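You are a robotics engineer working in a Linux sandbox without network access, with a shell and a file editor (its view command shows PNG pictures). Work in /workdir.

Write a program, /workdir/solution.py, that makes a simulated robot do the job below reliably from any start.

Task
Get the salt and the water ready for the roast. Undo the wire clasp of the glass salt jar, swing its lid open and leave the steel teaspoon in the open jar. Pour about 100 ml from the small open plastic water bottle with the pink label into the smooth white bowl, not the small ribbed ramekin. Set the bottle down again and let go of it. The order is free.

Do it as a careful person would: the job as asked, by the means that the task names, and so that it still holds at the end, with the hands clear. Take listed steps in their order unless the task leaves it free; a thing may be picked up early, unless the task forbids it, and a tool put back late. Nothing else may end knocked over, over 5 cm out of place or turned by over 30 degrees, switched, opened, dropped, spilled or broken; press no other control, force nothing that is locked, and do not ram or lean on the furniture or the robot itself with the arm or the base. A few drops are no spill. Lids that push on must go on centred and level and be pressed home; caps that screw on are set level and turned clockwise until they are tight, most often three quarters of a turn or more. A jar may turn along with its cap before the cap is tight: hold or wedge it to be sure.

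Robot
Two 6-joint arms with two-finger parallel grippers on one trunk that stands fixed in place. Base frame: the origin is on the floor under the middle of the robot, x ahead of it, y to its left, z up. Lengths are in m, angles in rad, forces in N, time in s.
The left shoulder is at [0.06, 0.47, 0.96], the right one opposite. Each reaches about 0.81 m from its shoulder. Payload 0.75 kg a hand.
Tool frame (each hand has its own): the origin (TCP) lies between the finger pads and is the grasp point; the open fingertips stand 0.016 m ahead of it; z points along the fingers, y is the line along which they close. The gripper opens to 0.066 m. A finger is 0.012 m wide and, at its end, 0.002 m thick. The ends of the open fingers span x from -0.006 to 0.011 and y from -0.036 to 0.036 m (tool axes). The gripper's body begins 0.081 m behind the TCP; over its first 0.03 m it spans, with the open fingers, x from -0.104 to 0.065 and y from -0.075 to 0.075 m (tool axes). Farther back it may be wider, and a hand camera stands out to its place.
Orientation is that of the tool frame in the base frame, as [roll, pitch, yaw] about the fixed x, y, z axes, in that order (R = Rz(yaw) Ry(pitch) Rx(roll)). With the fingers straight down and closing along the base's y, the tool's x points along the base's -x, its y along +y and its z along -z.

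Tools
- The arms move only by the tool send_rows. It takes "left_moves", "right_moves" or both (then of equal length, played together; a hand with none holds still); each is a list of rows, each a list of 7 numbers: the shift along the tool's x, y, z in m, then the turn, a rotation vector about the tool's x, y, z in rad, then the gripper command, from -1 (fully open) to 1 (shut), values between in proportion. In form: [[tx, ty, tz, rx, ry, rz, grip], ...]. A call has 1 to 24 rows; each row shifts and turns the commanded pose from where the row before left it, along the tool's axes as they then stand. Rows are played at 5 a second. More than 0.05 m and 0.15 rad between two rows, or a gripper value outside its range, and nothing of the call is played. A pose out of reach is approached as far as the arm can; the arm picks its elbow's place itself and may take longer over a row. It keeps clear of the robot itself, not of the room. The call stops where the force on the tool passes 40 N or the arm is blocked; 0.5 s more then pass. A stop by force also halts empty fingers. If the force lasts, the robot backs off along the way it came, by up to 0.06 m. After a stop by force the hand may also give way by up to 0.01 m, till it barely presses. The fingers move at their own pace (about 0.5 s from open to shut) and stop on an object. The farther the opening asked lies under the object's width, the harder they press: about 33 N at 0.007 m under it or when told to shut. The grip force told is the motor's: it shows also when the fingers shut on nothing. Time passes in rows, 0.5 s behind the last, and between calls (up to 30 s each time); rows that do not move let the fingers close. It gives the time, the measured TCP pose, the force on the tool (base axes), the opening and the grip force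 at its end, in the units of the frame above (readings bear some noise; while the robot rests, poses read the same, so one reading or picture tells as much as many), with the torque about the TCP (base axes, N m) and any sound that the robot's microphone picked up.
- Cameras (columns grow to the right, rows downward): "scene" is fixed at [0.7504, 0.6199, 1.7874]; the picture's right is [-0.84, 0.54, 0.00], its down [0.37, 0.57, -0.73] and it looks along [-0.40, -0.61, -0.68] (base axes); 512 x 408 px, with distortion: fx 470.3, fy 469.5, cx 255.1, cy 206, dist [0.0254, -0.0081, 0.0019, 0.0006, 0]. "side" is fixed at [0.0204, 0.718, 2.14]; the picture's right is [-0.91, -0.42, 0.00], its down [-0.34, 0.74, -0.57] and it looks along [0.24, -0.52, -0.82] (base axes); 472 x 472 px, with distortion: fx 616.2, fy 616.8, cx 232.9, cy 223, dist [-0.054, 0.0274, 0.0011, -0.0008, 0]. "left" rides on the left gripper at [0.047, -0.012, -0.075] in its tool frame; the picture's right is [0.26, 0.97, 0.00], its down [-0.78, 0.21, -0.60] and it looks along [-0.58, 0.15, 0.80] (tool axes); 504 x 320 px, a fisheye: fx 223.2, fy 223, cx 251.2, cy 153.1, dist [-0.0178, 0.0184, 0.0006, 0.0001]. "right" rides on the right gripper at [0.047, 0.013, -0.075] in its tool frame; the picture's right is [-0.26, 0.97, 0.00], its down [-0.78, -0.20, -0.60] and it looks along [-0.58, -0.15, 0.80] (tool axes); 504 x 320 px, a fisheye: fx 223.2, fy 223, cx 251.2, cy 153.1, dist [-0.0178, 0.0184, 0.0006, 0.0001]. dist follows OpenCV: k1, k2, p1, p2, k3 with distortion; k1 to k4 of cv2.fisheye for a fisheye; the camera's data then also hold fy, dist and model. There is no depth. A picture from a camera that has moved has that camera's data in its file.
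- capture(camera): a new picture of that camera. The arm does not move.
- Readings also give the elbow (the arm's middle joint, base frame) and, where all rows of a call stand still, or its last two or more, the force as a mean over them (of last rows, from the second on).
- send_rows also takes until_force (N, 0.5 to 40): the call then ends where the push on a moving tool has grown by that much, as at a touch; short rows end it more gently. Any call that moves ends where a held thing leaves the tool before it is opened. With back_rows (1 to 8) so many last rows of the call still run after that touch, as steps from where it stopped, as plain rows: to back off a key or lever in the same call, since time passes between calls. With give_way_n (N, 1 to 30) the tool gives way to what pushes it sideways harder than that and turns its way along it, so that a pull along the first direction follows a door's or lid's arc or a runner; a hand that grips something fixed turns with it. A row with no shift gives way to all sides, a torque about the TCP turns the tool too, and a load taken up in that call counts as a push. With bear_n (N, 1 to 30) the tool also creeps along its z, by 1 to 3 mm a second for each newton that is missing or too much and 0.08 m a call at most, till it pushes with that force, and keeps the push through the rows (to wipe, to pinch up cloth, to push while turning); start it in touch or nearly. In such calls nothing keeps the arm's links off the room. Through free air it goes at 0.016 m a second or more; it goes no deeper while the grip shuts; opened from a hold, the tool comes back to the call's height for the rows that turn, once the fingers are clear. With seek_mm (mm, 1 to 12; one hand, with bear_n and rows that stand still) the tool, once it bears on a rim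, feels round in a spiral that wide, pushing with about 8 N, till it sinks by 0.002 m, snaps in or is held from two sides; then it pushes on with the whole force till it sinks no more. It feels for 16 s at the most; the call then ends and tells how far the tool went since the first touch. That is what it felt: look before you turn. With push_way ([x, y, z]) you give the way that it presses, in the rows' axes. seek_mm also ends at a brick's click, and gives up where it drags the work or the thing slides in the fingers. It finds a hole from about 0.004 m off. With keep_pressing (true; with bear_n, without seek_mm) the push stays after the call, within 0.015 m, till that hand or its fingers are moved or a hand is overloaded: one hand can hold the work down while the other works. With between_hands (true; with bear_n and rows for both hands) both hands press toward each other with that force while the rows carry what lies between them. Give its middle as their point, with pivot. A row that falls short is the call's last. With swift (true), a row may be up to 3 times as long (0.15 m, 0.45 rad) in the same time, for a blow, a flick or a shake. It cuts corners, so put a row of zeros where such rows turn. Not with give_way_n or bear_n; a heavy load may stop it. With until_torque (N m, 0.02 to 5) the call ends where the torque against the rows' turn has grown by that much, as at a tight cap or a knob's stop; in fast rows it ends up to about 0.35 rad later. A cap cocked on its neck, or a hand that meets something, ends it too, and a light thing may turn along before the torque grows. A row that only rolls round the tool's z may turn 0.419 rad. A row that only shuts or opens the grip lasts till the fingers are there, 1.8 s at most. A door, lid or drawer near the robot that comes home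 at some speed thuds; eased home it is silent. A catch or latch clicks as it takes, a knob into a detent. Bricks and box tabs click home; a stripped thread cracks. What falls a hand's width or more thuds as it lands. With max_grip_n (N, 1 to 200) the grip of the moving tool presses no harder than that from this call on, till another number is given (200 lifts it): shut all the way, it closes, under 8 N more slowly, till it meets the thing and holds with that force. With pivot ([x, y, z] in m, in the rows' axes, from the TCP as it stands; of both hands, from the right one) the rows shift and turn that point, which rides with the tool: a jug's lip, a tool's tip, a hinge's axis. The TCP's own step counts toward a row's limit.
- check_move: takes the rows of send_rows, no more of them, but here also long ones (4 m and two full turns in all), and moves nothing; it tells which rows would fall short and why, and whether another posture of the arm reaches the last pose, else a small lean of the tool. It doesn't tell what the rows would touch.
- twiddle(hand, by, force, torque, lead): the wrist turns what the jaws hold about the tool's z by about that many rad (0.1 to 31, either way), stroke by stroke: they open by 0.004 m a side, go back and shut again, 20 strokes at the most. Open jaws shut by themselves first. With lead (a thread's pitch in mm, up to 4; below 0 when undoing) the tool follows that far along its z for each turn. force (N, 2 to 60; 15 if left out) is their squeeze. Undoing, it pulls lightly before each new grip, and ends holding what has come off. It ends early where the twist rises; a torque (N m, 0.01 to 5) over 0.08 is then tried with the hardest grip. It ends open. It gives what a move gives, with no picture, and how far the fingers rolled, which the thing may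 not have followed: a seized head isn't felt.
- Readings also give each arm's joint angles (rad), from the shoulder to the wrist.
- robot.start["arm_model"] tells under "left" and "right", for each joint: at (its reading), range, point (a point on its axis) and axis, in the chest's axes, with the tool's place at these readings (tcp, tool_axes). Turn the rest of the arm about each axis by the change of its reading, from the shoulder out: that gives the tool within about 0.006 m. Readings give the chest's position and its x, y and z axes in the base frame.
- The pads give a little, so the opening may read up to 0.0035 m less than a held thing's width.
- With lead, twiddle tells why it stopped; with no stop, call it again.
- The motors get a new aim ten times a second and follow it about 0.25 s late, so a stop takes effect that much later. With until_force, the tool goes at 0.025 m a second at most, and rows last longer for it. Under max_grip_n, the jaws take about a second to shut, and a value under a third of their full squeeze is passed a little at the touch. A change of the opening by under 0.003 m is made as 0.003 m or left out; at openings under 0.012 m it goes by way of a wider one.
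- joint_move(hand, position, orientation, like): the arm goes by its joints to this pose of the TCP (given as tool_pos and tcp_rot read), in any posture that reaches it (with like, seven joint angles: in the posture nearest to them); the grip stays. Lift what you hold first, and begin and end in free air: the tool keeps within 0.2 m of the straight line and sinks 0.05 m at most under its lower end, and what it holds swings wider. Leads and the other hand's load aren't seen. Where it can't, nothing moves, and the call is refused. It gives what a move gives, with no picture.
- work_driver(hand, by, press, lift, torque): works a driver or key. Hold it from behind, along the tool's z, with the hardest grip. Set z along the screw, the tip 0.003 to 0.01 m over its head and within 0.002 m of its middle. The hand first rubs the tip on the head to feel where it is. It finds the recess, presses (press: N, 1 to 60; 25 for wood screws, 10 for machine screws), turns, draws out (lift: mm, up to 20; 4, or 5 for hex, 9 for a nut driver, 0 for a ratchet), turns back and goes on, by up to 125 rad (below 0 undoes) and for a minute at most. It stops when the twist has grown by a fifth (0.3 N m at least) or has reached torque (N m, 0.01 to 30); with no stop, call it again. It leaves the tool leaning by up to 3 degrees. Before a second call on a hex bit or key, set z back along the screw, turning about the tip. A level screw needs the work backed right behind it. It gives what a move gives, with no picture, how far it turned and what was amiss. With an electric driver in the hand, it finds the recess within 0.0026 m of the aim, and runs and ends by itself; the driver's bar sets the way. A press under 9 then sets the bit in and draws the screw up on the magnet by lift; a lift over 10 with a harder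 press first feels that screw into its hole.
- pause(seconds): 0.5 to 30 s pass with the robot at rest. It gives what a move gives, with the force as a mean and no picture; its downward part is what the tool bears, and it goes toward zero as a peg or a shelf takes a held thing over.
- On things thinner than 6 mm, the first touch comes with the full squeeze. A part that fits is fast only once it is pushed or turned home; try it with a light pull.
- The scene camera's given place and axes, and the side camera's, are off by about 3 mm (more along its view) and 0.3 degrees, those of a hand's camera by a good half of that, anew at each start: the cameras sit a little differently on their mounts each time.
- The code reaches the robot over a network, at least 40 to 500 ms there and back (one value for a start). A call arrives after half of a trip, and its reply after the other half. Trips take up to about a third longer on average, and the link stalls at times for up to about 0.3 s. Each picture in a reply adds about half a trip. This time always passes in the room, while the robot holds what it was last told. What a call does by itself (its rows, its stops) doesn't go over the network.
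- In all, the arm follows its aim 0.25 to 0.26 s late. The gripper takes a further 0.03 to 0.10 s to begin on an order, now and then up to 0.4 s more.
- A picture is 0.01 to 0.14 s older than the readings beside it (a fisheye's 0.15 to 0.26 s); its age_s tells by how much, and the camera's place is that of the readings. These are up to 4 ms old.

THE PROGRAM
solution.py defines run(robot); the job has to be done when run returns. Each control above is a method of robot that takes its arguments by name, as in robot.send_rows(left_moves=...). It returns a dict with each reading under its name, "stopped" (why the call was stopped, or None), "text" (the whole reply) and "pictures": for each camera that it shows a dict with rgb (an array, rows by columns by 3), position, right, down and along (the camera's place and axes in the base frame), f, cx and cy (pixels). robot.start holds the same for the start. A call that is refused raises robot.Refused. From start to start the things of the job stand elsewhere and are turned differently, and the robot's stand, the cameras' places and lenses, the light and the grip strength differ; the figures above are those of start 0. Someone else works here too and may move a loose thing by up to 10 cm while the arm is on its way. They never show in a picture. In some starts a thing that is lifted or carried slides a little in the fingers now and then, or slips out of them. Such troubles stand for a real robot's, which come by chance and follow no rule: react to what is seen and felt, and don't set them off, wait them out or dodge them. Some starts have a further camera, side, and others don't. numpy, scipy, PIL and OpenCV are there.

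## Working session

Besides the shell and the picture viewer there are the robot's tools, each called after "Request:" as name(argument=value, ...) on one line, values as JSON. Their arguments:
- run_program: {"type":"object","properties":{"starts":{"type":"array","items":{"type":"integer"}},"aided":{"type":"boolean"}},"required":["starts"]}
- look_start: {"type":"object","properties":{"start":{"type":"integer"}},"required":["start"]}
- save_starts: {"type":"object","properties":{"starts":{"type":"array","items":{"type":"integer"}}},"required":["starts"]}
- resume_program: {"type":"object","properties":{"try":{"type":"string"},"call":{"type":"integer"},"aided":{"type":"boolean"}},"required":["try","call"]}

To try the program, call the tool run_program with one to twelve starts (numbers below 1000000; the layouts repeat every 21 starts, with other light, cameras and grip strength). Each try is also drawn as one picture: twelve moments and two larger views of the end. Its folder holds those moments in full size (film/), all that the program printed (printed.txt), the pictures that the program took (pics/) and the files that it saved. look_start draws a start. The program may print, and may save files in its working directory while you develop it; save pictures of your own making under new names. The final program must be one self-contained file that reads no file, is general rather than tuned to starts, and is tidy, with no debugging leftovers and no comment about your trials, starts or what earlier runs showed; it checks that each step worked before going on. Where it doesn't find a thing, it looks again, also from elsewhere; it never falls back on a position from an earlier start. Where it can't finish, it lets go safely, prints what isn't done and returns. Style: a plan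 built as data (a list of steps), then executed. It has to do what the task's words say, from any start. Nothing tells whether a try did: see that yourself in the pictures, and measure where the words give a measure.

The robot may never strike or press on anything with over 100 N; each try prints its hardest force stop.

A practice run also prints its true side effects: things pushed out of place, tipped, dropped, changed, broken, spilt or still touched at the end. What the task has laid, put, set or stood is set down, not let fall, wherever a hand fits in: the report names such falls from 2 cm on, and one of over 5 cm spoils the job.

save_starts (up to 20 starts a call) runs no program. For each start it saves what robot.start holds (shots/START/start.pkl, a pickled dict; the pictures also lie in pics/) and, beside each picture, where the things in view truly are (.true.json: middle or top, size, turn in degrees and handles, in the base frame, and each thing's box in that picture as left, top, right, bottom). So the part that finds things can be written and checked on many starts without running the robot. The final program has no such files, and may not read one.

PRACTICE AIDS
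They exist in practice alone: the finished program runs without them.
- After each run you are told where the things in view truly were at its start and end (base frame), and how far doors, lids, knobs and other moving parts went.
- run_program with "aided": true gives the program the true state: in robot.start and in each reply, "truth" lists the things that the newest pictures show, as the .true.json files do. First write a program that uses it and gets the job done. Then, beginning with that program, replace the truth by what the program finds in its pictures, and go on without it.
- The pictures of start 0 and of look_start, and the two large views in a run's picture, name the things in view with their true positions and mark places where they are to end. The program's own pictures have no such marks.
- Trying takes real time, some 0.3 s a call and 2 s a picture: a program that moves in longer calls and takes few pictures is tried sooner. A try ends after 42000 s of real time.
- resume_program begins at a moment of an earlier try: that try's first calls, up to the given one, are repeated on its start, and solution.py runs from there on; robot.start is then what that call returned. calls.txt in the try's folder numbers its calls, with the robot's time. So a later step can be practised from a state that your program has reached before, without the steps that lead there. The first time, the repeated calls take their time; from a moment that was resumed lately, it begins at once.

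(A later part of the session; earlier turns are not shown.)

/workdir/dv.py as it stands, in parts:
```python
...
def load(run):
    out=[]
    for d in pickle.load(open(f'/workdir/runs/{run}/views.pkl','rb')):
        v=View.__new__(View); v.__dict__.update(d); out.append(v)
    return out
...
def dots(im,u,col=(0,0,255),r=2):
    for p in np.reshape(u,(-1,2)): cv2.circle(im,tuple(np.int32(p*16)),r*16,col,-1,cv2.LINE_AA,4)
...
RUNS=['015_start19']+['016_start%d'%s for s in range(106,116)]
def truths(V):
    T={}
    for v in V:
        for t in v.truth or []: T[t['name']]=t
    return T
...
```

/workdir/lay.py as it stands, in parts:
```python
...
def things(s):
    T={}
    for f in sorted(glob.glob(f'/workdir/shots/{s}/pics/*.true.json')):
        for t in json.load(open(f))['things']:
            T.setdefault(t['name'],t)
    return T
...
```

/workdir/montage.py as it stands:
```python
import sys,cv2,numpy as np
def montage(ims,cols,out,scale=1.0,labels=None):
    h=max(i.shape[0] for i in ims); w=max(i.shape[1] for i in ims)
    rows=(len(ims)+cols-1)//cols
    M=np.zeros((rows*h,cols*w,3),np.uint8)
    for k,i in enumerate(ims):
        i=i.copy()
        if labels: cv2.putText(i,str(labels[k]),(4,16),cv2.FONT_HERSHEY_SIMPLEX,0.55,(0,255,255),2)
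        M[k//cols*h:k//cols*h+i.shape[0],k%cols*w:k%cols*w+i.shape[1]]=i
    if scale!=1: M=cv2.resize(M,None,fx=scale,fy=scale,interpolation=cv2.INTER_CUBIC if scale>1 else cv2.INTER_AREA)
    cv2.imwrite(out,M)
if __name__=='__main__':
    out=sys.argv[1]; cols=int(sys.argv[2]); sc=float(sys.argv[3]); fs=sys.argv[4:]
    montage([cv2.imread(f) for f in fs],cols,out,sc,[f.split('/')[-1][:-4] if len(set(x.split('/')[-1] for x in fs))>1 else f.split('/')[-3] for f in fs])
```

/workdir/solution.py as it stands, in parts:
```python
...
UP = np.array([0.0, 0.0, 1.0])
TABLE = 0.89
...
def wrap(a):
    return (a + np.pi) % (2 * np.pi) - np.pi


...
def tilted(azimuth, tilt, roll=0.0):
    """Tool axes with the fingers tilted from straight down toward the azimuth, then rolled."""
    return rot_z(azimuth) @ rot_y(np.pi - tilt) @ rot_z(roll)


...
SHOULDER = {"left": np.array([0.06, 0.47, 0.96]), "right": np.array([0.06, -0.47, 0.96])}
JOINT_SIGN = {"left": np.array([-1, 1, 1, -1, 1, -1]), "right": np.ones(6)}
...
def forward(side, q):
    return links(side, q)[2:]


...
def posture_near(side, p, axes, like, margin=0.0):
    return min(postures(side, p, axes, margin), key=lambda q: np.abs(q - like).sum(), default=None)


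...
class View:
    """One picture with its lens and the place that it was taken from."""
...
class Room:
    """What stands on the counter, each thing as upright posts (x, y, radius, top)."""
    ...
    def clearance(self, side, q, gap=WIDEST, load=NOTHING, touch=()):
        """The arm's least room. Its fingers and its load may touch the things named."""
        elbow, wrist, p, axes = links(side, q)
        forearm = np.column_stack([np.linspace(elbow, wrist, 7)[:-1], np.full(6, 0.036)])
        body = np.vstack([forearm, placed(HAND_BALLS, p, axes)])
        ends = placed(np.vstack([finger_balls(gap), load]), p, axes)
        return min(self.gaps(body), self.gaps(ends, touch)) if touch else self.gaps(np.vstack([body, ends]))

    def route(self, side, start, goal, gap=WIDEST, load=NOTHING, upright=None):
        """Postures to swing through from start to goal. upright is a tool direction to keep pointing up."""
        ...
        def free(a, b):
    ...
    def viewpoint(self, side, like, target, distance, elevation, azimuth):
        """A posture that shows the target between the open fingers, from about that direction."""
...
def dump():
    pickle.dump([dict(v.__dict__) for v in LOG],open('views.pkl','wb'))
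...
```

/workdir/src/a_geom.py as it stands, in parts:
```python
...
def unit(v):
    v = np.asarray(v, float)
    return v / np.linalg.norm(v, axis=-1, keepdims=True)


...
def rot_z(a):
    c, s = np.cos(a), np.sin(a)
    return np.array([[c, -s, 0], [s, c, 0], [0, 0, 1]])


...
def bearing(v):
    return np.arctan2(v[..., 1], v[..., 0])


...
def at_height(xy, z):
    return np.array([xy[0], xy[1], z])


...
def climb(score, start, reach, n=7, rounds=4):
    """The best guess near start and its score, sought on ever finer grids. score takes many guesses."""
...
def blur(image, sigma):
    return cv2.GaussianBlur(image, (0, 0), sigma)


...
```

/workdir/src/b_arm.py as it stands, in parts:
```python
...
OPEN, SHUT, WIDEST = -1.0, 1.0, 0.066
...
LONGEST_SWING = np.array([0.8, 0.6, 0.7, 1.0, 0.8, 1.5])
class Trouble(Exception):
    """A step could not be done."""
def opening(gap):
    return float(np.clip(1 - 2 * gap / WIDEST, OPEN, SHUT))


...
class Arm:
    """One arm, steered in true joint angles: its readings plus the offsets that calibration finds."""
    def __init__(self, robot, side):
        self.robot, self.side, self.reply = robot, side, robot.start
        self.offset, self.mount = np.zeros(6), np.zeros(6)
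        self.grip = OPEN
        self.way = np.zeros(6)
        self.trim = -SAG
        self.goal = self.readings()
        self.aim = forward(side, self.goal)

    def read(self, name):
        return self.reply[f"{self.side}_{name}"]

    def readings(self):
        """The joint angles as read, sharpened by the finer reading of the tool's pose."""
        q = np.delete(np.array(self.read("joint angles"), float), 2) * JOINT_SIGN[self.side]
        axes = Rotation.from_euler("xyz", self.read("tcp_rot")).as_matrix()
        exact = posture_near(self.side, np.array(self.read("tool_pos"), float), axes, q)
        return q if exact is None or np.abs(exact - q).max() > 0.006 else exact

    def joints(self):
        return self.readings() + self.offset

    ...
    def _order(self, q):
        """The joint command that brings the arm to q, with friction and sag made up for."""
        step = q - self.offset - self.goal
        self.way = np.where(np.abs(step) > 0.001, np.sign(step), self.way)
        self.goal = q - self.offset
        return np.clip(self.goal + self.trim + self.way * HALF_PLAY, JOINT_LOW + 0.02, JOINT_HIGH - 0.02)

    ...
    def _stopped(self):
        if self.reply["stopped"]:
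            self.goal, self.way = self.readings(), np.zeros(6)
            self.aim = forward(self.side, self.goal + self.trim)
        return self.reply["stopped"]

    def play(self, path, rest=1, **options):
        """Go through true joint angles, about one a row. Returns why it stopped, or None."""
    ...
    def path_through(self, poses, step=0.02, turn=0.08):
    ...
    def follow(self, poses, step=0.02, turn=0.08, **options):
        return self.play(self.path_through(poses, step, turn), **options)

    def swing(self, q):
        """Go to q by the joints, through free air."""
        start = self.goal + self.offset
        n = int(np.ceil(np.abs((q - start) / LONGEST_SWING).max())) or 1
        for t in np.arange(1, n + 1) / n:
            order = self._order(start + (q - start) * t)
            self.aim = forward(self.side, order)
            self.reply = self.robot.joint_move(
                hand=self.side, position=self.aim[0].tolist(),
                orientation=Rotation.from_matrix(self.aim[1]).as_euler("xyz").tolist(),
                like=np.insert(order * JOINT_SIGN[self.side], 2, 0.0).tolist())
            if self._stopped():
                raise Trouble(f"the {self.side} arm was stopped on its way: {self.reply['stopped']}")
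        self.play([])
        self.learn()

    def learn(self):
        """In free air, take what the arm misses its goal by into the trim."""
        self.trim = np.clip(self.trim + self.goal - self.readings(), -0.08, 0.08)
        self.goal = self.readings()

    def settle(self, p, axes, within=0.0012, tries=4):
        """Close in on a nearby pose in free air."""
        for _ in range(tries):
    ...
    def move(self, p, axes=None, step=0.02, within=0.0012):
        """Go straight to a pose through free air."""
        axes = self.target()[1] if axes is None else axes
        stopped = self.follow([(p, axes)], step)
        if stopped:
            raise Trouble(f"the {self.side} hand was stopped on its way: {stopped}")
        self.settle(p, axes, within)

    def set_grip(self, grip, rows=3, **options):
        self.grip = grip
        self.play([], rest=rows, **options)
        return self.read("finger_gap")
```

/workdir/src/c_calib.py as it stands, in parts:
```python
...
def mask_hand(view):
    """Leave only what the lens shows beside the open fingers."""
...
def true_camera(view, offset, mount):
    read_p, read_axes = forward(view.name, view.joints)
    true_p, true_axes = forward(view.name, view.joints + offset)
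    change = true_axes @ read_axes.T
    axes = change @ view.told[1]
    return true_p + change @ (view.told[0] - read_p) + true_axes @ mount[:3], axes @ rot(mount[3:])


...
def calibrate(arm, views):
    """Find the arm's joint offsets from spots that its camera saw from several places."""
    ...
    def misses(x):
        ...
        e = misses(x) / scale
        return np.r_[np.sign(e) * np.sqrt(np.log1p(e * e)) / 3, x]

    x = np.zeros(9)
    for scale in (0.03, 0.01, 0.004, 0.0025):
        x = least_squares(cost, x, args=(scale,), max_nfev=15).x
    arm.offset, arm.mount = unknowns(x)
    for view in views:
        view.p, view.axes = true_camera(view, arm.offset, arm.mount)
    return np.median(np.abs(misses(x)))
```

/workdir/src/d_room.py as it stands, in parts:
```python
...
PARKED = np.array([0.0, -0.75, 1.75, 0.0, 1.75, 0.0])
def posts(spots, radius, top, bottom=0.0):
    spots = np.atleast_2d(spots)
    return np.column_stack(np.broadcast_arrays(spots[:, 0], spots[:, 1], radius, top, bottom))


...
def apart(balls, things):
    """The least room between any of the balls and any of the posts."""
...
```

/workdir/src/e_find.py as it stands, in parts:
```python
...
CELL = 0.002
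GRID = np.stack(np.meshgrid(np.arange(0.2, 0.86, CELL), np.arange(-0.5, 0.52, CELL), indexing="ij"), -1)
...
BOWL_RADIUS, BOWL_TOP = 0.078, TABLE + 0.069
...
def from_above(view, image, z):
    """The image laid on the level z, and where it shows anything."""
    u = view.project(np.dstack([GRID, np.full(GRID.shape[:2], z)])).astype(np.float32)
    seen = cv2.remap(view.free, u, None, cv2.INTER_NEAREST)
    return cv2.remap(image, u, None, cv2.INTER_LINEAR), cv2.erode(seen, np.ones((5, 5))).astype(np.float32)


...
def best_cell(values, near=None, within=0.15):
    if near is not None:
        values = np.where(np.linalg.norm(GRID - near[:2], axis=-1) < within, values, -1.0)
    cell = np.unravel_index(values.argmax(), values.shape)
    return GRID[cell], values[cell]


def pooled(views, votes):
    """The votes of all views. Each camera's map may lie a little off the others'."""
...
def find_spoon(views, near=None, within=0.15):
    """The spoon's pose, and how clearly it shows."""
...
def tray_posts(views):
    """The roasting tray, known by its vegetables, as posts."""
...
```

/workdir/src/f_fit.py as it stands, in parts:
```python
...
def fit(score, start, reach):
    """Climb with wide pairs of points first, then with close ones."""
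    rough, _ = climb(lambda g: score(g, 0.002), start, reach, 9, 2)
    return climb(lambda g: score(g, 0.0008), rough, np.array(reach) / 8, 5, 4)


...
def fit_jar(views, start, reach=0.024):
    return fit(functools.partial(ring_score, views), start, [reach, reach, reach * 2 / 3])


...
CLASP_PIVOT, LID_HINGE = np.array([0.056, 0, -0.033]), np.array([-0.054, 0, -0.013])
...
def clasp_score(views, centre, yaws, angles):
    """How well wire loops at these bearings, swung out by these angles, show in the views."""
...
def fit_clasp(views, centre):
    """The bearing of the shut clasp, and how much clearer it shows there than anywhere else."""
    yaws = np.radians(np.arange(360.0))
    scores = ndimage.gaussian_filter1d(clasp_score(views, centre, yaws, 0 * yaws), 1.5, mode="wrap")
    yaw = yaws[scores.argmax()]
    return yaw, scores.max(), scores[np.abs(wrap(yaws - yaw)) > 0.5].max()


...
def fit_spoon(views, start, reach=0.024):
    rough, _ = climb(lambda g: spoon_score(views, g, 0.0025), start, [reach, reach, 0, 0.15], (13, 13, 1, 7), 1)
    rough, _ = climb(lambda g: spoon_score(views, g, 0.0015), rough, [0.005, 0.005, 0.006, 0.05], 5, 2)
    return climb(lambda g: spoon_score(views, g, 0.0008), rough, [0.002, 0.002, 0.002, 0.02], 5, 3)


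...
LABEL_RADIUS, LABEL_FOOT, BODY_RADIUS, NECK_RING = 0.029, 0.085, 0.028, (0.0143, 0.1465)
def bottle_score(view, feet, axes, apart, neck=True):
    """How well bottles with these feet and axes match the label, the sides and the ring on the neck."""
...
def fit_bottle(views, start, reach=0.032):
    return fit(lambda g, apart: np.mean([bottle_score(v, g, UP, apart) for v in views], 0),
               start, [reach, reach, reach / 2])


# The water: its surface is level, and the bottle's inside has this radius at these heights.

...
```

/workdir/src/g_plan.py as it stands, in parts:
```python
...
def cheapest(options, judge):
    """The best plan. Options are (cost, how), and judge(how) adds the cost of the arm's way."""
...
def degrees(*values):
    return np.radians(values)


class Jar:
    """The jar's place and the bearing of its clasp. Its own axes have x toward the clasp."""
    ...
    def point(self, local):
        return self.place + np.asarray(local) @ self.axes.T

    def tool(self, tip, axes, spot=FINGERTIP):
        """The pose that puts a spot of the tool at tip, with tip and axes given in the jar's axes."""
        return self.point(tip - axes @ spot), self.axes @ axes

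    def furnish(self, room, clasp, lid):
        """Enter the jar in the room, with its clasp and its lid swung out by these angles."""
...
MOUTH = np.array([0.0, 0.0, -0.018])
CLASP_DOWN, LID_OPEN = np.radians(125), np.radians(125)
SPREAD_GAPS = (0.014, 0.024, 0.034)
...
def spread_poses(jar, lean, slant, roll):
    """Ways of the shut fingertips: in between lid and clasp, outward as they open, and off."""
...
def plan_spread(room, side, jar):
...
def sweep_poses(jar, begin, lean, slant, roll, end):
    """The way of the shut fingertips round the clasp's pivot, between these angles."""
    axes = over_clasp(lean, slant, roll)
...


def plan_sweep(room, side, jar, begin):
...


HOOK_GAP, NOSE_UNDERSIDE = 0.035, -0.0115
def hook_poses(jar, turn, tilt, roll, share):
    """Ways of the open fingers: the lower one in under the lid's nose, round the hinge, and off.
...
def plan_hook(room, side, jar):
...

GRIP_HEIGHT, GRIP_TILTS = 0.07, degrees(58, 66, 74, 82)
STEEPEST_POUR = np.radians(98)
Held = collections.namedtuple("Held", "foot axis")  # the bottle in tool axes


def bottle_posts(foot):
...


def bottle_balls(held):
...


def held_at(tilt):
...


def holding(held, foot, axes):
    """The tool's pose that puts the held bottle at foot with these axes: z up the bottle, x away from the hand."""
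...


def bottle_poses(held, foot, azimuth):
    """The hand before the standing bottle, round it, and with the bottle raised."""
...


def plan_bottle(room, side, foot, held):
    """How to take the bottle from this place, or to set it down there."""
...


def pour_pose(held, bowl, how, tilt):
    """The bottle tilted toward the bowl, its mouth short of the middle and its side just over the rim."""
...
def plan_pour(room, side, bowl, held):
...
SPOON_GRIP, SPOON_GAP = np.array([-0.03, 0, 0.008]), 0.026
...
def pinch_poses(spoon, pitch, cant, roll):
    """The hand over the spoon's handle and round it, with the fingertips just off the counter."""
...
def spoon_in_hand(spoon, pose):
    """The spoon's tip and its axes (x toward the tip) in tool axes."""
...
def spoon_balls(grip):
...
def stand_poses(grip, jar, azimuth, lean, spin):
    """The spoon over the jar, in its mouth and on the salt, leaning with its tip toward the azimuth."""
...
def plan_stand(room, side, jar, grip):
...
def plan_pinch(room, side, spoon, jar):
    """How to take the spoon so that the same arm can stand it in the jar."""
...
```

```bash
cd /workdir && cat >> src/e_find.py <<'E'
def waist_error(views, fixed, places):
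    """How far an arm's views must be turned about its shoulder to agree with the fixed cameras."""
    shoulder, turns, weights = SHOULDER[views[0].name][:2], [], []
    for votes, place in places:
        (ours, a), (theirs, b) = (best_cell(pooled(some, votes), place, 0.05) for some in (views, fixed))
        turns.append(bearing(theirs - shoulder) - bearing(ours - shoulder))
        weights.append(max(a * b, 0.001) ** 2)
    return np.average(turns, weights=weights)


def bare_spots(views, radius):
    """Spots round which the counter is bare this far."""
    def usual(image_of):
        flat, seen = np.moveaxis(np.array([from_above(v, image_of(v), TABLE) for v in views]), 1, 0)
        ranked = np.sort(np.where(seen > 0, flat, 9.0), 0)
        return np.take_along_axis(ranked, np.int32(0.4 * seen.sum(0))[None], 0)[0]

    edges = usual(lambda v: np.hypot(*np.gradient(blur(v.shade, 1.0))))
    shade = usual(lambda v: v.shade)
    taken = (blur(edges, 2.0) > 0.035) | (shade > np.median(shade[100:250, 200:400]) + 0.55) | (GRID[..., 0] < 0.35)
    bare = ndimage.distance_transform_edt(np.pad(~taken, 1))[1:-1, 1:-1] * CELL > radius
    return GRID[::10, ::10][bare[::10, ::10]]


E
cat > t27.py <<'E'
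from dv import *
ims=[]
for run in RUNS:
    V=load(run); T=truths(V); out=run; F=[v for v in V if v.tag=='parked']
    P=[(jar_votes,at_height(T['salt jar']['centre'],1.036)+.008),(bowl_votes,at_height(T['white bowl']['centre'],BOWL_TOP)-.008)]
    S=[]
    for side in('left','right'):
        W=[v for v in V if v.name==side and v.tag=='survey']; d=waist_error(W,F,P); R=rot_z(d)
        for v in W: v.p,v.axes=SHOULDER[side]+R@(v.p-SHOULDER[side]),R@v.axes
        S+=W
        for n,z,fn in(('salt jar',1.036,fit_jar),('white bowl',BOWL_TOP,fit_bowl)):
            c=at_height(T[n]['centre'],z); p,s=fn(W,c); r=unit((c-SHOULDER[side])*[1,1,0]); e=(p-c)*1e3
            out+=' |%s %3.0f %3.0f'%(side[0],e@r,e@np.cross(UP,r))
    print(out,len(F),flush=True)
    if len(ims)<6:
        sp=bare_spots(S+F,.04)
        M=np.array([[from_above(v,v.rgb[...,2-i].astype(np.float32),TABLE)[0] for i in range(3)] for v in S+F]); seen=np.array([from_above(v,v.shade,TABLE)[1] for v in S+F])
        im=np.ascontiguousarray(np.uint8(np.moveaxis((M*seen[:,None]).sum(0)/np.maximum(seen.sum(0),1),0,-1)))
        dots(im,((sp-GRID[0,0])/CELL)[:,::-1],(0,255,0),1); ims.append(im[::-1,::-1])
cv2.imwrite('v/a.png',np.vstack([np.hstack(ims[:3]),np.hstack(ims[3:])]))
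E
python3 t27.py 2>&1 | head -30 | cut -c1-200
```

```text
015_start19 |l   7   1 |l   7   1 |r   3   5 |r  -5   5 2
016_start106 |l  -6   5 |l -13   4 |r  -3  -2 |r  -3  -1 2
016_start107 |l  -9   2 |l  -9  -3 |r   2  -4 |r  -2  -4 2
016_start108 |l   2  -1 |l  -1  -5 |r   4  -3 |r  -1  -1 2
016_start109 |l   2  -3 |l  -8  -1 |r   1   5 |r  -3   6 2
016_start110 |l   5   2 |l   4  -4 |r   1  -3 |r  -3  -2 2
016_start111 |l  -3   5 |l  -9   5 |r  -2  -1 |r  -9  -3 2
016_start112 |l  -2   1 |l  -1   1 |r   1  -1 |r  -2  -0 2
016_start113 |l   5   3 |l   2   3 |r   6   3 |r   1   5 2
016_start114 |l   5   5 |l  -2   3 |r  -5   2 |r -11  -1 2
016_start115 |l   2  -2 |l  -2  -4 |r   1  -0 |r  -4  -1 2
```

View /workdir/v/a.png

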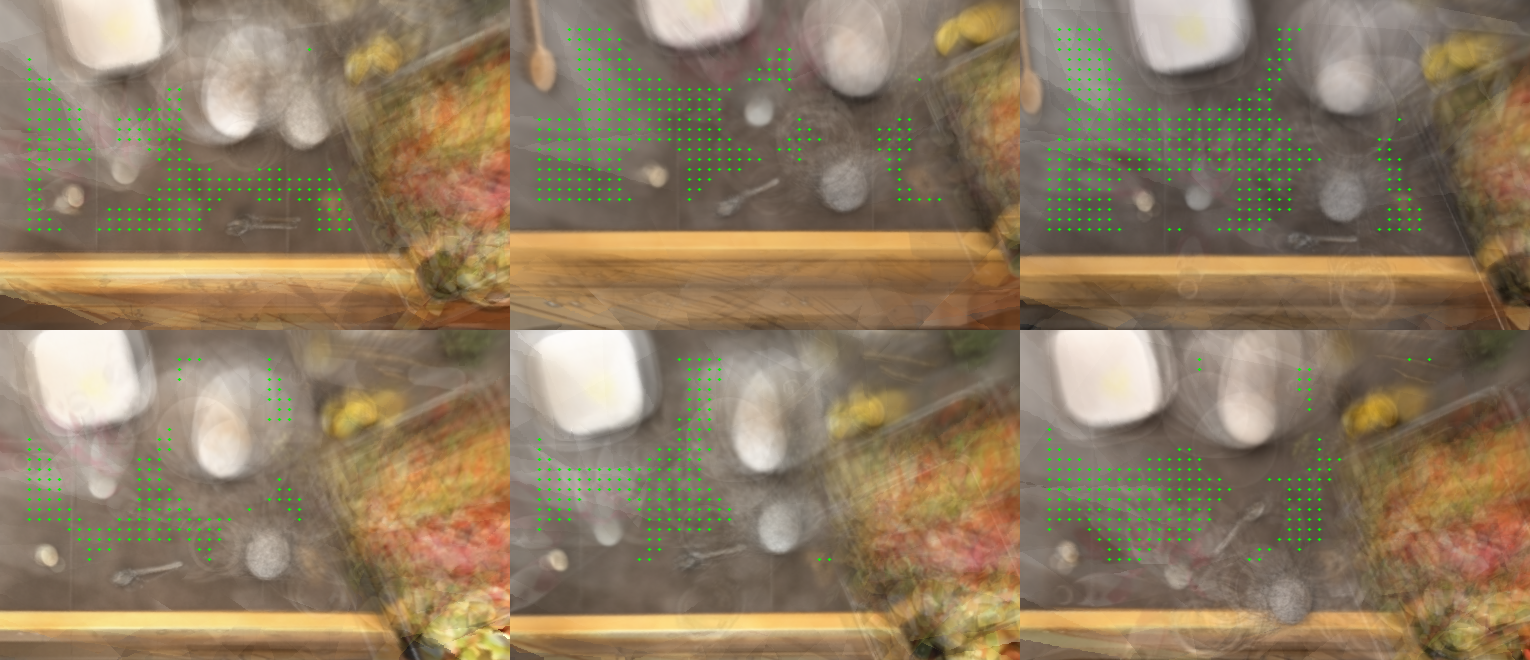

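```bash
cd /workdir && python3 - <<'E'
import re
s=open('src/b_arm.py').read()
s=s.replace('''        self.aim = forward(side, self.goal)

    def read''','''        self.aim = forward(side, self.goal)
        self.mounted = View(robot.start["pictures"][side], side).told, self.aim

    def read''')
old=s[s.index('    def swing(self, q):'):s.index('    def learn(self):')]
new='''    def swing(self, q):
        """Go to q by the joints, through free air."""
        start = self.goal + self.offset
        n = int(np.ceil(np.abs((q - start) / LONGEST_SWING).max())) or 1
        for t in np.arange(1, n + 1) / n:
            before, goal = self.goal, start + (q - start) * t
            order = self._order(goal)
            p, axes = forward(self.side, order)
            try:
                self.reply = self.robot.joint_move(
                    hand=self.side, position=p.tolist(), orientation=Rotation.from_matrix(axes).as_euler("xyz").tolist(),
                    like=np.insert(order * JOINT_SIGN[self.side], 2, 0.0).tolist())
                self.aim = p, axes
                stopped = self._stopped()
            except self.robot.Refused:
                self.goal = before
                stopped = self.play(np.linspace(before + self.offset, goal, 13)[1:])
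            if stopped:
                raise Trouble(f"the {self.side} arm was stopped on its way: {stopped}")
        self.play([])
        self.learn()

'''
s=s.replace(old,new)
s=s.replace('''        return self.read("finger_gap")
''','''        return self.read("finger_gap")

    def look(self):
        """A picture from the hand, with the true poses of the camera and the tool."""
        view = View(self.robot.capture(camera=self.side)["pictures"][self.side], self.side)
        (eye, eye_axes), (p, axes) = self.mounted
        change = view.told[1] @ eye_axes.T
        view.joints = posture_near(self.side, view.told[0] + change @ (p - eye), change @ axes, self.readings())
        if view.joints is None or np.abs(view.joints - self.readings()).max() > 0.02:
            view.joints = self.readings()
        mask_hand(view)
        self.place(view)
        return view

    def place(self, view):
        view.tool = forward(self.side, view.joints + self.offset)
        view.p, view.axes = true_camera(view, self.offset, self.mount)
''')
open('src/b_arm.py','w').write(s)
s=open('src/c_calib.py').read()
s=s.replace('''        view.p, view.axes = true_camera(view, arm.offset, arm.mount)
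    return np.median(np.abs(misses(x)))''','''        arm.place(view)
    return np.median(np.abs(misses(x)))''')
open('src/c_calib.py','w').write(s)
s=open('src/f_fit.py').read()
s=s.replace('''# The water: its surface''','''GRIP_HEIGHT = 0.07
Held = collections.namedtuple("Held", "foot axis")  # the bottle in tool axes


def fit_held(view, held):
    """How the bottle sits in the hand, sought near how it sat before."""
    p, axes = view.tool

    def bottles(g):
        axis = unit(held.axis + g[:, 3:4] * np.cross([0, 1, 0], held.axis) + g[:, 4:5] * [0, 1, 0])
        return held.foot + GRIP_HEIGHT * (held.axis - axis) + g[:, :3], axis

    def score(g, apart):
        foot, axis = bottles(g)
        return bottle_score(view, p + foot @ axes.T, axis @ axes.T, apart, neck=False) - 0.5 * (g[:, 3:] ** 2).sum(1)

    best, _ = climb(lambda g: score(g, 0.0015), np.zeros(5), [0.021, 0, 0.012, 0.24, 0.08], (15, 1, 9, 7, 5), 1)
    best, value = climb(lambda g: score(g, 0.0006), best, [0.003, 0.003, 0.003, 0.08, 0.04], 5, 4)
    return Held(*(part[0] for part in bottles(best[None]))), value


# The water: its surface''')
open('src/f_fit.py','w').write(s)
s=open('src/g_plan.py').read()
s=s.replace('GRIP_HEIGHT, GRIP_TILTS = 0.07, degrees(58, 66, 74, 82)','GRIP_TILTS = degrees(64, 70, 76)').replace('''Held = collections.namedtuple("Held", "foot axis")  # the bottle in tool axes
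''','')
open('src/g_plan.py','w').write(s)
E
cat > src/h_job.py <<'E'


# ---------------------------------------------------------------- keeping track of things

# Places of the right hand's TCP over the counter, with the bearing and the tilt of its fingers.
SURVEY = [((0.30, -0.36, 1.18), 55, 10), ((0.42, -0.30, 1.18), 75, 25), ((0.40, -0.16, 1.18), 70, 25),
          ((0.33, -0.20, 1.23), 45, 20), ((0.32, -0.08, 1.18), 30, 15), ((0.20, -0.08, 1.20), 10, 30),
          ((0.20, -0.22, 1.17), 35, 15), ((0.22, -0.34, 1.22), 25, 35)]

# For each thing: its height, how it is found and fitted, the least fit, and from where it is best seen.
Kind = collections.namedtuple("Kind", "z votes fit enough aim distance directions")
KINDS = {
    "bottle": Kind(TABLE, bottle_votes, fit_bottle, 0.27, 0.1, 0.22, [(42, -40), (42, 40)]),
    "bowl": Kind(BOWL_TOP, bowl_votes, fit_bowl, 0.22, -0.01, 0.27, [(55, -30), (55, 30)]),
    "jar": Kind(LID_RING_Z, jar_votes, fit_jar, 0.22, -0.005, 0.18, [(65, -100), (88, 0), (65, 100), (65, 0)]),
    "spoon": Kind(TABLE, None, fit_spoon, 0.2, 0.005, 0.2, [(55, -60), (80, 0), (55, 60)]),
}


def need(plan, what):
    if plan.path is None:
        raise Trouble(f"there is no free way to {what}")
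    return plan


class Job:
    """The arms, and what is known of the things on the counter."""

    def __init__(self, robot):
        self.robot, self.room = robot, Room()
        self.arms = {side: Arm(robot, side) for side in SHOULDER}
        self.arm = self.arms["left"]
        self.overview = []
        self.places = {}
        self.jar_yaw, self.clasp, self.lid = None, 0.0, 0.0
        self.load = None  # the name of what the working hand holds
        self.held = None  # and how it sits there
        self.full = self.left_over = None  # millilitres in the bottle at first and now

    @property
    def jar(self):
        return Jar(self.places["jar"], self.jar_yaw)

    def put(self, name, place):
        self.places[name] = place
        if name == "bottle":
            self.room.things[name] = bottle_posts(place)
        elif name == "bowl":
            self.room.things[name] = posts(place, BOWL_RADIUS, place[2])
        elif name == "jar" and self.jar_yaw is None:
            self.room.things[name] = posts(place, 0.064, place[2] + 0.015)
        elif name == "jar":
            self.jar.furnish(self.room, self.clasp, self.lid)

    def hand(self):
        """What the working hand fills of the room."""
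        if self.load == "bottle":
            return dict(gap=0.056, load=bottle_balls(self.held), upright=self.held.axis)
        if self.load == "spoon":
            return dict(gap=0.006, load=spoon_balls(self.held))
        return {}

    def go(self, q):
        for stop in self.room.route(self.arm.side, self.arm.joints(), q, **self.hand()):
            self.arm.swing(stop)

    def park(self):
        if np.abs(self.arm.joints() - PARKED).max() > 0.15:
            self.go(PARKED)

    def use(self, side):
        """Make this arm the working one, with the other out of the way."""
        if side != self.arm.side:
            self.park()
            self.arm = self.arms[side]
        return self.arm

    def fixed_views(self):
        return [View(self.robot.capture(camera=name)["pictures"][name], name)
                for name in ("scene", "side") if name in self.robot.start["pictures"]]

    def survey(self):
        """Pictures of the counter from high up, from the working hand."""
        arm, views = self.arm, []
        mirror = 1 if arm.side == "right" else -1
        for p, azimuth, tilt in SURVEY:
            axes = tilted(np.radians(azimuth) * mirror, np.radians(tilt))
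            self.go(posture_near(arm.side, np.multiply(p, [1, mirror, 1]), axes, arm.joints(), 0.03))
            views.append(arm.look())
        return views

    def search(self, name, views, within=None):
        """Find a thing in the views, anywhere or within some way of its last place."""
        near = None if within is None else self.places[name]
        if name == "spoon":
            place, _ = find_spoon(views, near, within)
        else:
            place = at_height(best_cell(pooled(views, KINDS[name].votes), near, within)[0], KINDS[name].z)
        self.put(name, place)

    def keep_track(self):
        """Ask the fixed cameras whether something that stands in the arms' way has been moved."""
        views = self.fixed_views()
        for name in ("bottle", "bowl", "jar"):
            if name != self.load and not (name == "jar" and self.lid):
                votes, last = pooled(views, KINDS[name].votes), self.places[name]
                (_, still), (place, best) = best_cell(votes, last, 0.03), best_cell(votes, last, 0.125)
                if best > max(1.6 * still, 0.25):
                    self.put(name, at_height(place, last[2]))

    def views_of(self, target, distance, directions, turn=0.0):
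        """Pictures of a point from these elevations and bearings, in degrees from the arm's own side."""
        arm, views = self.arm, []
        for elevation, azimuth in np.radians(directions):
            q = self.room.viewpoint(arm.side, arm.joints(), target, distance, elevation,
                                    bearing(SHOULDER[arm.side] - target) + azimuth + turn)
            if q is not None:
                self.go(q)
                views.append(arm.look())
        return views

    def locate(self, name):
        """Fit a thing in close views from the working hand, seeking it ever wider. Returns the views."""
        kind = KINDS[name]
        self.arm.set_grip(OPEN)
        for within, turn in ((0.13, 0.0), (0.25, 0.4), (None, -0.4), (0.13, 0.0)):
            self.keep_track()
            views = self.views_of(self.places[name][:3] + kind.aim * UP, kind.distance, kind.directions, turn)
            if views:
                place, score = kind.fit(views, np.r_[self.places[name][:2], kind.z, self.places[name][3:]])
                note("locate", name, place, score)
                if score > kind.enough:
                    self.put(name, place)
                    return views
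            if turn or not views:
                views += self.survey()
                self.park()
            self.search(name, views + self.fixed_views(), within)
        raise Trouble(f"the {name} is not to be seen")

    def back_off(self):
        """Draw the hand straight away from what it is at, by the freest way."""
        arm = self.arm
        p, axes = arm.pose()
        hand = {k: v for k, v in self.hand().items() if k != "upright"}
        ways = []
        for up, back in ((0.06, 0.0), (0.04, 0.04), (0.01, 0.06), (0.03, 0.015)):
            try:
                path = arm.path_through([(p + up * UP - back * axes[:, 2], axes)], 0.012)
                ways.append((np.minimum(self.room.clearance(arm.side, path, **hand), 0.03).mean(), len(ways), path))
            except Trouble:
                continue
        if ways:
            arm.play(max(ways)[2])


def look_round(job):
    """Calibrate both arms and find everything on the counter."""
    for side in job.arms:
        job.use(side)
    job.park()
    fixed, own = job.fixed_views(), {}
    for side, arm in job.arms.items():
        job.use(side)
        own[side] = job.survey()
        calibrate(arm, own[side])
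    job.park()
    job.overview = fixed + own["left"] + own["right"]
    for name in ("jar", "bowl"):
        job.search(name, job.overview)
    for side, arm in job.arms.items():
        arm.offset[0] += waist_error(own[side], fixed, [(KINDS[name].votes, job.places[name]) for name in ("jar", "bowl")])
        for view in own[side]:
            arm.place(view)
    for name in KINDS:
        job.search(name, job.overview)
    job.room.things["tray"] = tray_posts(job.overview)
E
cat > src/i_water.py <<'E'


# ---------------------------------------------------------------- the water

WANTED = 100.0
BOTTLE_GRIP, BOTTLE_GAPS = 12.0, (0.044, 0.059)


def other(side):
    return "left" if side == "right" else "right"


def plan_water(job, foot):
    """The arm and the tilt of its grip that best take the bottle from foot and pour."""
    def judge(how):
        side, tilt = how
        take = plan_bottle(job.room, side, foot, held_at(tilt))
        if take.path is None:
            return np.inf, None
        return take.cost + plan_pour(job.room, side, job.places["bowl"], held_at(tilt)).cost, take.path

    return cheapest([(abs(tilt - GRIP_TILTS[1]), (side, tilt)) for side in job.arms for tilt in GRIP_TILTS], judge)


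def bottle_spots(job):
    """Bare spots for the bottle, each with a cost for standing near the jar, the spoon or the bowl."""
    spots = [at_height(spot, TABLE) for spot in bare_spots(job.overview, 0.042)]
    others = np.vstack([v for k, v in job.room.things.items() if k not in ("bottle", "counter")]
                       + [posts(job.places["spoon"], 0.06, TABLE + 0.2)])
    room = [apart(np.array([[*spot[:2], TABLE + 0.04, LABEL_RADIUS]]), others) for spot in spots]
    return [(20 * max(0.08 - r, 0), spot) for r, spot in zip(room, spots) if r > 0.02]


def pass_bottle(job, taker):
    """Stand the bottle where the other arm can take it."""
    giver, foot = other(taker), job.places["bottle"]
    held = held_at(GRIP_TILTS[1])

    def judge(spot):
        take = plan_bottle(job.room, taker, spot, held)
        return (take.cost + plan_bottle(job.room, giver, spot, held).cost, take.path) if take.path else (np.inf, None)

    spot = need(cheapest([(cost + np.linalg.norm(spot - foot), spot) for cost, spot in bottle_spots(job)], judge),
                "pass the bottle on").how
    take_bottle(job, giver, GRIP_TILTS[1])
    stand_bottle(job, spot)


def take_bottle(job, side, tilt):
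    arm, held = job.use(side), held_at(tilt)
    job.locate("bottle")
    plan = need(plan_bottle(job.room, side, job.places["bottle"], held), "take the bottle")
    job.go(plan.path[0])
    for stage, reach in ((0, 0.016), (1, 0.006)):
        arm.move(*bottle_poses(held, job.places["bottle"], plan.how)[stage], step=0.012)
        view = arm.look()
        foot, score = fit_bottle([view], job.places["bottle"], reach)
        note("bottle at hand", stage, foot, score)
        if score < 0.25:
            raise Trouble("the bottle is no longer where it was seen")
        job.put("bottle", foot)
    _, (p, axes), raised = bottle_poses(held, foot, plan.how)
    arm.settle(p, axes)
    gap = arm.set_grip(SHUT, 8, max_grip_n=BOTTLE_GRIP)
    note("gap", gap)
    if not BOTTLE_GAPS[0] < gap < BOTTLE_GAPS[1]:
        raise Trouble("the fingers have not got the bottle")
    p, axes = arm.pose()
    job.load, job.held = "bottle", Held((foot - p) @ axes * [1, 0, 1], axes[2])
    del job.room.things["bottle"]
    arm.move(*raised, step=0.01, within=0.004)
    check_bottle(job)


def check_bottle(job):
    """See how the bottle sits in the hand now. Returns the picture."""
    view = job.arm.look()
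    view.free[:] = 1
    held, score = fit_held(view, job.held)
    note("held", held.foot, held.axis, score)
    view.held = held
    if score < 0.25 or job.arm.read("finger_gap") < BOTTLE_GAPS[0]:
        raise Trouble("the bottle has slipped")
    job.held = held
    return view


def stand_bottle(job, foot):
    arm = job.arm
    plan = need(plan_bottle(job.room, arm.side, foot, job.held), "set the bottle down")
    job.go(plan.path[-1])
    arm.move(*holding(job.held, foot + 0.02 * UP, rot_z(plan.how)), step=0.012, within=0.003)
    check_bottle(job)
    (back, axes), (p, _), _ = bottle_poses(job.held, foot, plan.how)
    arm.move(p + 0.006 * UP, axes, step=0.008)
    arm.follow([(p - 0.002 * UP, axes)], step=0.003, rest=2)
    arm.set_grip(OPEN, 5)
    job.load = None
    job.put("bottle", foot)
    arm.move(back, axes, step=0.012, within=0.004)
    foot, score = fit_bottle([arm.look()], foot, 0.016)
    note("stood", foot, score)
    if score < 0.25:
        raise Trouble("the bottle does not stand where it was set down")
    job.put("bottle", foot)


def fetch_bottle(job):
    if job.load == "bottle":
        return
    job.keep_track()
    plan = plan_water(job, job.places["bottle"])
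    if plan.cost > 2.5:
        taker = min(job.arms, key=lambda side: np.linalg.norm(job.places["bowl"] - SHOULDER[side]))
        pass_bottle(job, taker)
        plan = plan_water(job, job.places["bottle"])
    side, tilt = need(plan, "take the bottle and pour").how
    job.use(side)
    job.locate("bowl")
    take_bottle(job, side, tilt)


def tip_bottle(job, how, tilts, **pace):
    stopped = job.arm.follow([pour_pose(job.held, job.places["bowl"], how, tilt) for tilt in tilts], **pace)
    if stopped:
        raise Trouble(f"the pouring hand was stopped: {stopped}")


def pour_water(job):
    fetch_bottle(job)
    arm = job.arm
    job.keep_track()
    plan = need(plan_pour(job.room, arm.side, job.places["bowl"], job.held), "pour")
    note("pour", plan.cost, plan.how)
    job.go(plan.path[0])
    for t in degrees(0, 15, 30, 45):
        tip_bottle(job, plan.how, [t], rest=4); arm.learn(); check_bottle(job).tag='water'
    for end in degrees(82,88):
        tip_bottle(job, plan.how, degrees(55,65)); arm.learn()
        tip_bottle(job, plan.how, np.linspace(1.2,end,6), turn=.02, rest=1); arm.play([],rest=24); check_bottle(job).tag='pouring'; job.fixed_views()
        tip_bottle(job, plan.how, degrees(70,55))
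        for t in degrees(30, 0):
            tip_bottle(job, plan.how, [t+.2,t], rest=4); arm.learn(); check_bottle(job).tag='water'


def set_bottle_down(job):
    if job.load != "bottle":
        return
    home, side = job.places["bottle"], job.arm.side
    job.keep_track()
    spots = [(0.0, home)] + [(0.5 + cost, spot) for cost, spot in bottle_spots(job)]
    stand_bottle(job, need(cheapest(spots, lambda spot: plan_bottle(job.room, side, spot, job.held)[:2]),
                           "set the bottle down").how)
E
cat > src/j_jar.py <<'E'


# ---------------------------------------------------------------- the jar

def best_arm(job, planner):
    """The side whose arm does a move best."""
    plans = {side: planner(side) for side in job.arms}
    side = min(plans, key=lambda s: plans[s].cost + 0.3 * (s != job.arm.side))
    note("arms", {s: (p.cost, p.how) for s, p in plans.items()})
    return side, plans[side]


def read_clasp(views, jar):
    """The clasp's bearing and angle, and how clearly it shows."""
    (yaw, angle), score = climb(lambda g: clasp_score(views, jar.place, *g.T), [jar.yaw, 1.3], [0.2, 1.3], (11, 41), 2)
    return yaw, angle, score


def study_jar(job):
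    """Fit the shut jar and its clasp in close views from the working hand."""
    views = job.locate("jar")
    if job.jar_yaw is None:
        yaw, score, rival = fit_clasp(views, job.places["jar"])
        note("clasp yaw", np.degrees(yaw), score, rival)
        job.jar_yaw = yaw
    top = job.jar.point(CLASP_PIVOT + [0.015, 0, 0.015])
    front = np.degrees(wrap(job.jar_yaw - bearing(SHOULDER[job.arm.side] - top)))
    views += job.views_of(top, 0.17, [(50, front - 60), (50, front + 60)])
    job.jar_yaw, job.clasp, score = read_clasp(views, job.jar)
    note("clasp", np.degrees([job.jar_yaw, job.clasp]), score)
    job.put("jar", job.places["jar"])


def ready_at_jar(job, planner, what):
    """Bring the arm that does a move best to know the jar closely. Returns its plan."""
    side, _ = best_arm(job, planner)
    if side != job.arm.side:
        job.use(side)
        study_jar(job)
    return need(planner(side), what)


def spread_clasp(job):
    """Wedge the shut fingertips between lid and clasp and open them, so that the jar takes no push."""
    plan = ready_at_jar(job, lambda side: plan_spread(job.room, side, job.jar), "reach the clasp")
    arm = job.arm
    job.go(plan.path[0])
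    wedge, spread, off = spread_poses(job.jar, *plan.how)
    arm.settle(*wedge[0])
    place, score = fit_jar([arm.look()], job.places["jar"], 0.008)
    note("jar at hand", place, score, place - job.places["jar"])
    arm.set_grip(SHUT, 5, max_grip_n=200)
    arm.move(*wedge[1], step=0.01, within=0.0008)
    arm.follow(wedge[2:], step=0.004, rest=2)
    note("wedged", arm.pose()[0] - wedge[-1][0], arm.read("contact_force"), arm.reply["stopped"])
    for gap, pose in zip(SPREAD_GAPS, spread):
        arm.grip = opening(gap)
        arm.follow([pose], rest=3)
        note("spread", arm.read("finger_gap"), arm.pose()[0] - pose[0], arm.read("contact_force"), arm.reply["stopped"])
    arm.move(*off[0], step=0.012, within=0.005)


def sweep_clasp(job):
    """Push the loose clasp down, out of the lid's way."""
    plan = ready_at_jar(job, lambda side: plan_sweep(job.room, side, job.jar, job.clasp - 0.45), "push the clasp down")
    arm = job.arm
    job.go(plan.path[0])
    above, *arc, off, away = sweep_poses(job.jar, *plan.how)
    arm.set_grip(SHUT, 5)
    arm.settle(*above)
    arm.move(*arc[0], step=0.008)
    arm.follow(arc[1:], step=0.005)
    note("swept", arm.pose()[0] - arc[-1][0], arm.read("contact_force"), arm.reply["stopped"])
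    arm.follow([off, away], step=0.01)


def undo_clasp(job):
    job.use(min(job.arms, key=lambda side: np.linalg.norm(job.places["jar"] - SHOULDER[side])))
    study_jar(job)
    if job.clasp < np.radians(40):
        spread_clasp(job)
        study_jar(job)
    if job.clasp < np.radians(40):
        raise Trouble("the clasp is still shut")
    if job.clasp < np.radians(95):
        sweep_clasp(job)
        study_jar(job)


def open_lid(job):
    plan = ready_at_jar(job, lambda side: plan_hook(job.room, side, job.jar), "reach the lid")
    arm = job.arm
    job.go(plan.path[0])
    enter, lift, leave = hook_poses(job.jar, *plan.how)
    arm.settle(*enter[0])
    place, score = fit_jar([arm.look()], job.places["jar"], 0.008)
    note("jar at hand", place, score, place - job.places["jar"])
    arm.set_grip(opening(HOOK_GAP))
    arm.move(*enter[1], step=0.01, within=0.0008)
    arm.follow(enter[2:], step=0.005)
    note("under", arm.pose()[0] - enter[-1][0], arm.read("contact_force"), arm.reply["stopped"])
    arm.follow(lift, step=0.008, turn=0.07, rest=3)
    note("lifted", arm.pose()[0] - lift[-1][0], arm.read("contact_force"), arm.reply["stopped"])
    arm.follow(leave, step=0.01)
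    job.lid = LID_OPEN
    job.put("jar", job.places["jar"])
    arm.set_grip(OPEN)
    for v in job.views_of(job.jar.point(MOUTH), 0.22, KINDS["jar"].directions): v.tag='open'
    job.park()
    for v in job.fixed_views(): v.tag='open'
E
cat > src/k_spoon.py <<'E'


# ---------------------------------------------------------------- the spoon

def take_spoon(job, how, path):
    arm, spoon = job.arm, job.places["spoon"]
    job.go(path[0])
    arm.settle(*pinch_poses(spoon, *how)[0])
    place, score = fit_spoon([arm.look()], spoon, 0.006)
    note("spoon at hand", place, score, place - spoon)
    over, (p, axes), raised = pinch_poses(spoon, *how)
    arm.set_grip(opening(SPOON_GAP))
    arm.move(p + 0.008 * UP, axes, step=0.01, within=0.0008)
    arm.follow([(p, axes)], step=0.003, rest=2)
    note("down", arm.pose()[0] - p, arm.read("contact_force"), arm.reply["stopped"])
    gap = arm.set_grip(SHUT, 6, max_grip_n=200)
    job.load, job.held = "spoon", spoon_in_hand(spoon, arm.pose())
    arm.move(*raised, step=0.01, within=0.005)
    note("gap", gap, arm.read("finger_gap"))
    arm.look().tag='spoon held'


def stand_spoon(job):
    side, _ = best_arm(job, lambda side: plan_pinch(job.room, side, job.places["spoon"], job.jar))
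    arm = job.use(side)
    for v in job.views_of(job.jar.point(MOUTH), 0.22, KINDS["jar"].directions): v.tag='open'
    job.locate("spoon")
    plan = need(plan_pinch(job.room, side, job.places["spoon"], job.jar), "take the spoon")
    take_spoon(job, plan.how, plan.path)
    plan = need(plan_stand(job.room, side, job.jar, job.held), "stand the spoon in the jar")
    note("stand", plan.cost, plan.how)
    job.go(plan.path[0])
    over, mouth, down, away = stand_poses(job.held, job.jar, *plan.how)
    arm.settle(*over)
    arm.look().tag='spoon over'
    arm.move(*mouth, step=0.01)
    arm.follow([down], step=0.005, rest=2)
    note("in", arm.pose()[0] - down[0], arm.read("contact_force"), arm.reply["stopped"])
    arm.look().tag='spoon in'
    arm.set_grip(opening(SPOON_GAP), 5)
    job.load = None
    arm.move(*away, step=0.01, within=0.005)
    job.room.things["spoon"] = posts(job.places["jar"], 0.08, job.places["jar"][2] + 0.05)
    arm.set_grip(OPEN)
    for v in job.views_of(job.jar.point(MOUTH), 0.25, KINDS["jar"].directions): v.tag='spoon stood'
E
cat > src/l_run.py <<'E'


# ---------------------------------------------------------------- the plan

def clear_hands(job):
    job.park()


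Step = collections.namedtuple("Step", "name do tries needs")
PLAN = [
    Step("look round the counter", look_round, 2, None),
    Step("pour 100 ml of water into the white bowl", pour_water, 1, look_round),
    Step("set the bottle down", set_bottle_down, 1, look_round),
    Step("undo the clasp", undo_clasp, 1, look_round),
    Step("swing the lid open", open_lid, 1, undo_clasp),
    Step("leave the teaspoon in the jar", stand_spoon, 1, open_lid),
    Step("take the hands away", clear_hands, 2, None),
]


def recover(job):
    if job.load is None:
        job.arm.set_grip(max(OPEN, min(job.arm.grip, opening(SPOON_GAP))))
    job.back_off()


def run(robot):
    job, done = Job(robot), {None}
    for step in PLAN:
        trouble = "an earlier step is not done"
        for _ in range(step.tries if step.needs in done else 0):
            try:
                note("STEP", step.name)
                step.do(job)
                done.add(step.do)
                break
            except (Trouble, robot.Refused) as error:
                trouble = error
                note("TROUBLE", error)
                recover(job)
        if step.do not in done:
            print(f"Not done: {step.name} ({trouble}).")
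E
cat > src/dev.py <<'E'


# ================= DEV HOOKS (never in the final file)
import pickle, time, traceback
np.set_printoptions(precision=4, suppress=True, linewidth=200)
LOG=[]; TR={}; NOTES=[]; CALLS=[0]; SIM=[0]
NAMES={'salt jar':'jar','water bottle':'bottle','white bowl':'bowl','teaspoon':'spoon','wire clasp':'clasp','salt jar lid':'lid'}
def fmt(x):
    if isinstance(x,(float,np.floating)): return '%.3f'%x
    if isinstance(x,np.ndarray): return '['+' '.join('%.4g'%round(float(v),4) for v in x.ravel())+']'
    if isinstance(x,dict): return '{'+' '.join(f'{k}:{fmt(v)}' for k,v in x.items())+'}'
    if isinstance(x,(tuple,list)): return '('+' '.join(fmt(v) for v in x)+')'
    return str(x)
def note(*a): NOTES.append('%d v%d t%.0f '%(CALLS[0],len(LOG),SIM[0])+' '.join(fmt(x) for x in a))
class Spy:
    def __init__(s,robot): s.r=robot; s.start=robot.start; s.Refused=robot.Refused; s.see(robot.start)
    def see(s,rep):
        SIM[0]=rep.get('time',SIM[0])
        for t in rep.get('truth') or []:
            n=NAMES.get(t['name'])
            if n:
                now=np.array([*t['centre'],t.get('yaw') or 0,t.get('tilt') or 0]) if n not in('clasp','lid') else np.array([float(t['now'])])
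                if n not in TR or (np.abs(now-TR[n])>([.002,.002,.002,3,2] if len(now)>1 else 2)).any():
                    if not(n=='bottle' and now[2]>.98): note('   truth',n,now)
                    TR[n]=now
    def __getattr__(s,k):
        f=getattr(s.r,k)
        def call(**kw):
            try: rep=f(**kw)
            except s.Refused as e: note('   REFUSED',k,str(e)[:150]); raise
            CALLS[0]+=1; s.see(rep)
            if rep.get('stopped'): note('   STOP',rep['stopped'])
            for l in rep['text'].split('\n'):
                if 'heard' in l: note('   ',l)
            return rep
        return call
_vi=View.__init__
def _init(self,*a,**k):
    _vi(self,*a,**k); self.tag=''; self.truth=dict(TR); self.call=CALLS[0]; LOG.append(self)
View.__init__=_init
_run=run
def run(robot):
    t0=time.process_time()
    try: _run(Spy(robot))
    except Exception: NOTES.append(traceback.format_exc()); print(traceback.format_exc()[-600:])
    note('cpu',time.process_time()-t0)
    open('notes.txt','w').write('\n'.join(NOTES)+'\n')
    pickle.dump([{k:x for k,x in v.__dict__.items() if k not in('shade','colours','pink','wires')} for v in LOG],open('views.pkl','wb'))
E
cat > mk.sh <<'E'
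#!/bin/bash
# usage: mk.sh [extra.py] -> solution.py from src modules + dev hooks (+ experiment)
cat src/[a-l]_*.py src/dev.py $1 > solution.py && python3 -c "import ast;ast.parse(open('solution.py').read())"
E
./mk.sh; df -h /workdir | tail -1
```

```text
/dev/vda        252G  2.2G   79G   3% /
```

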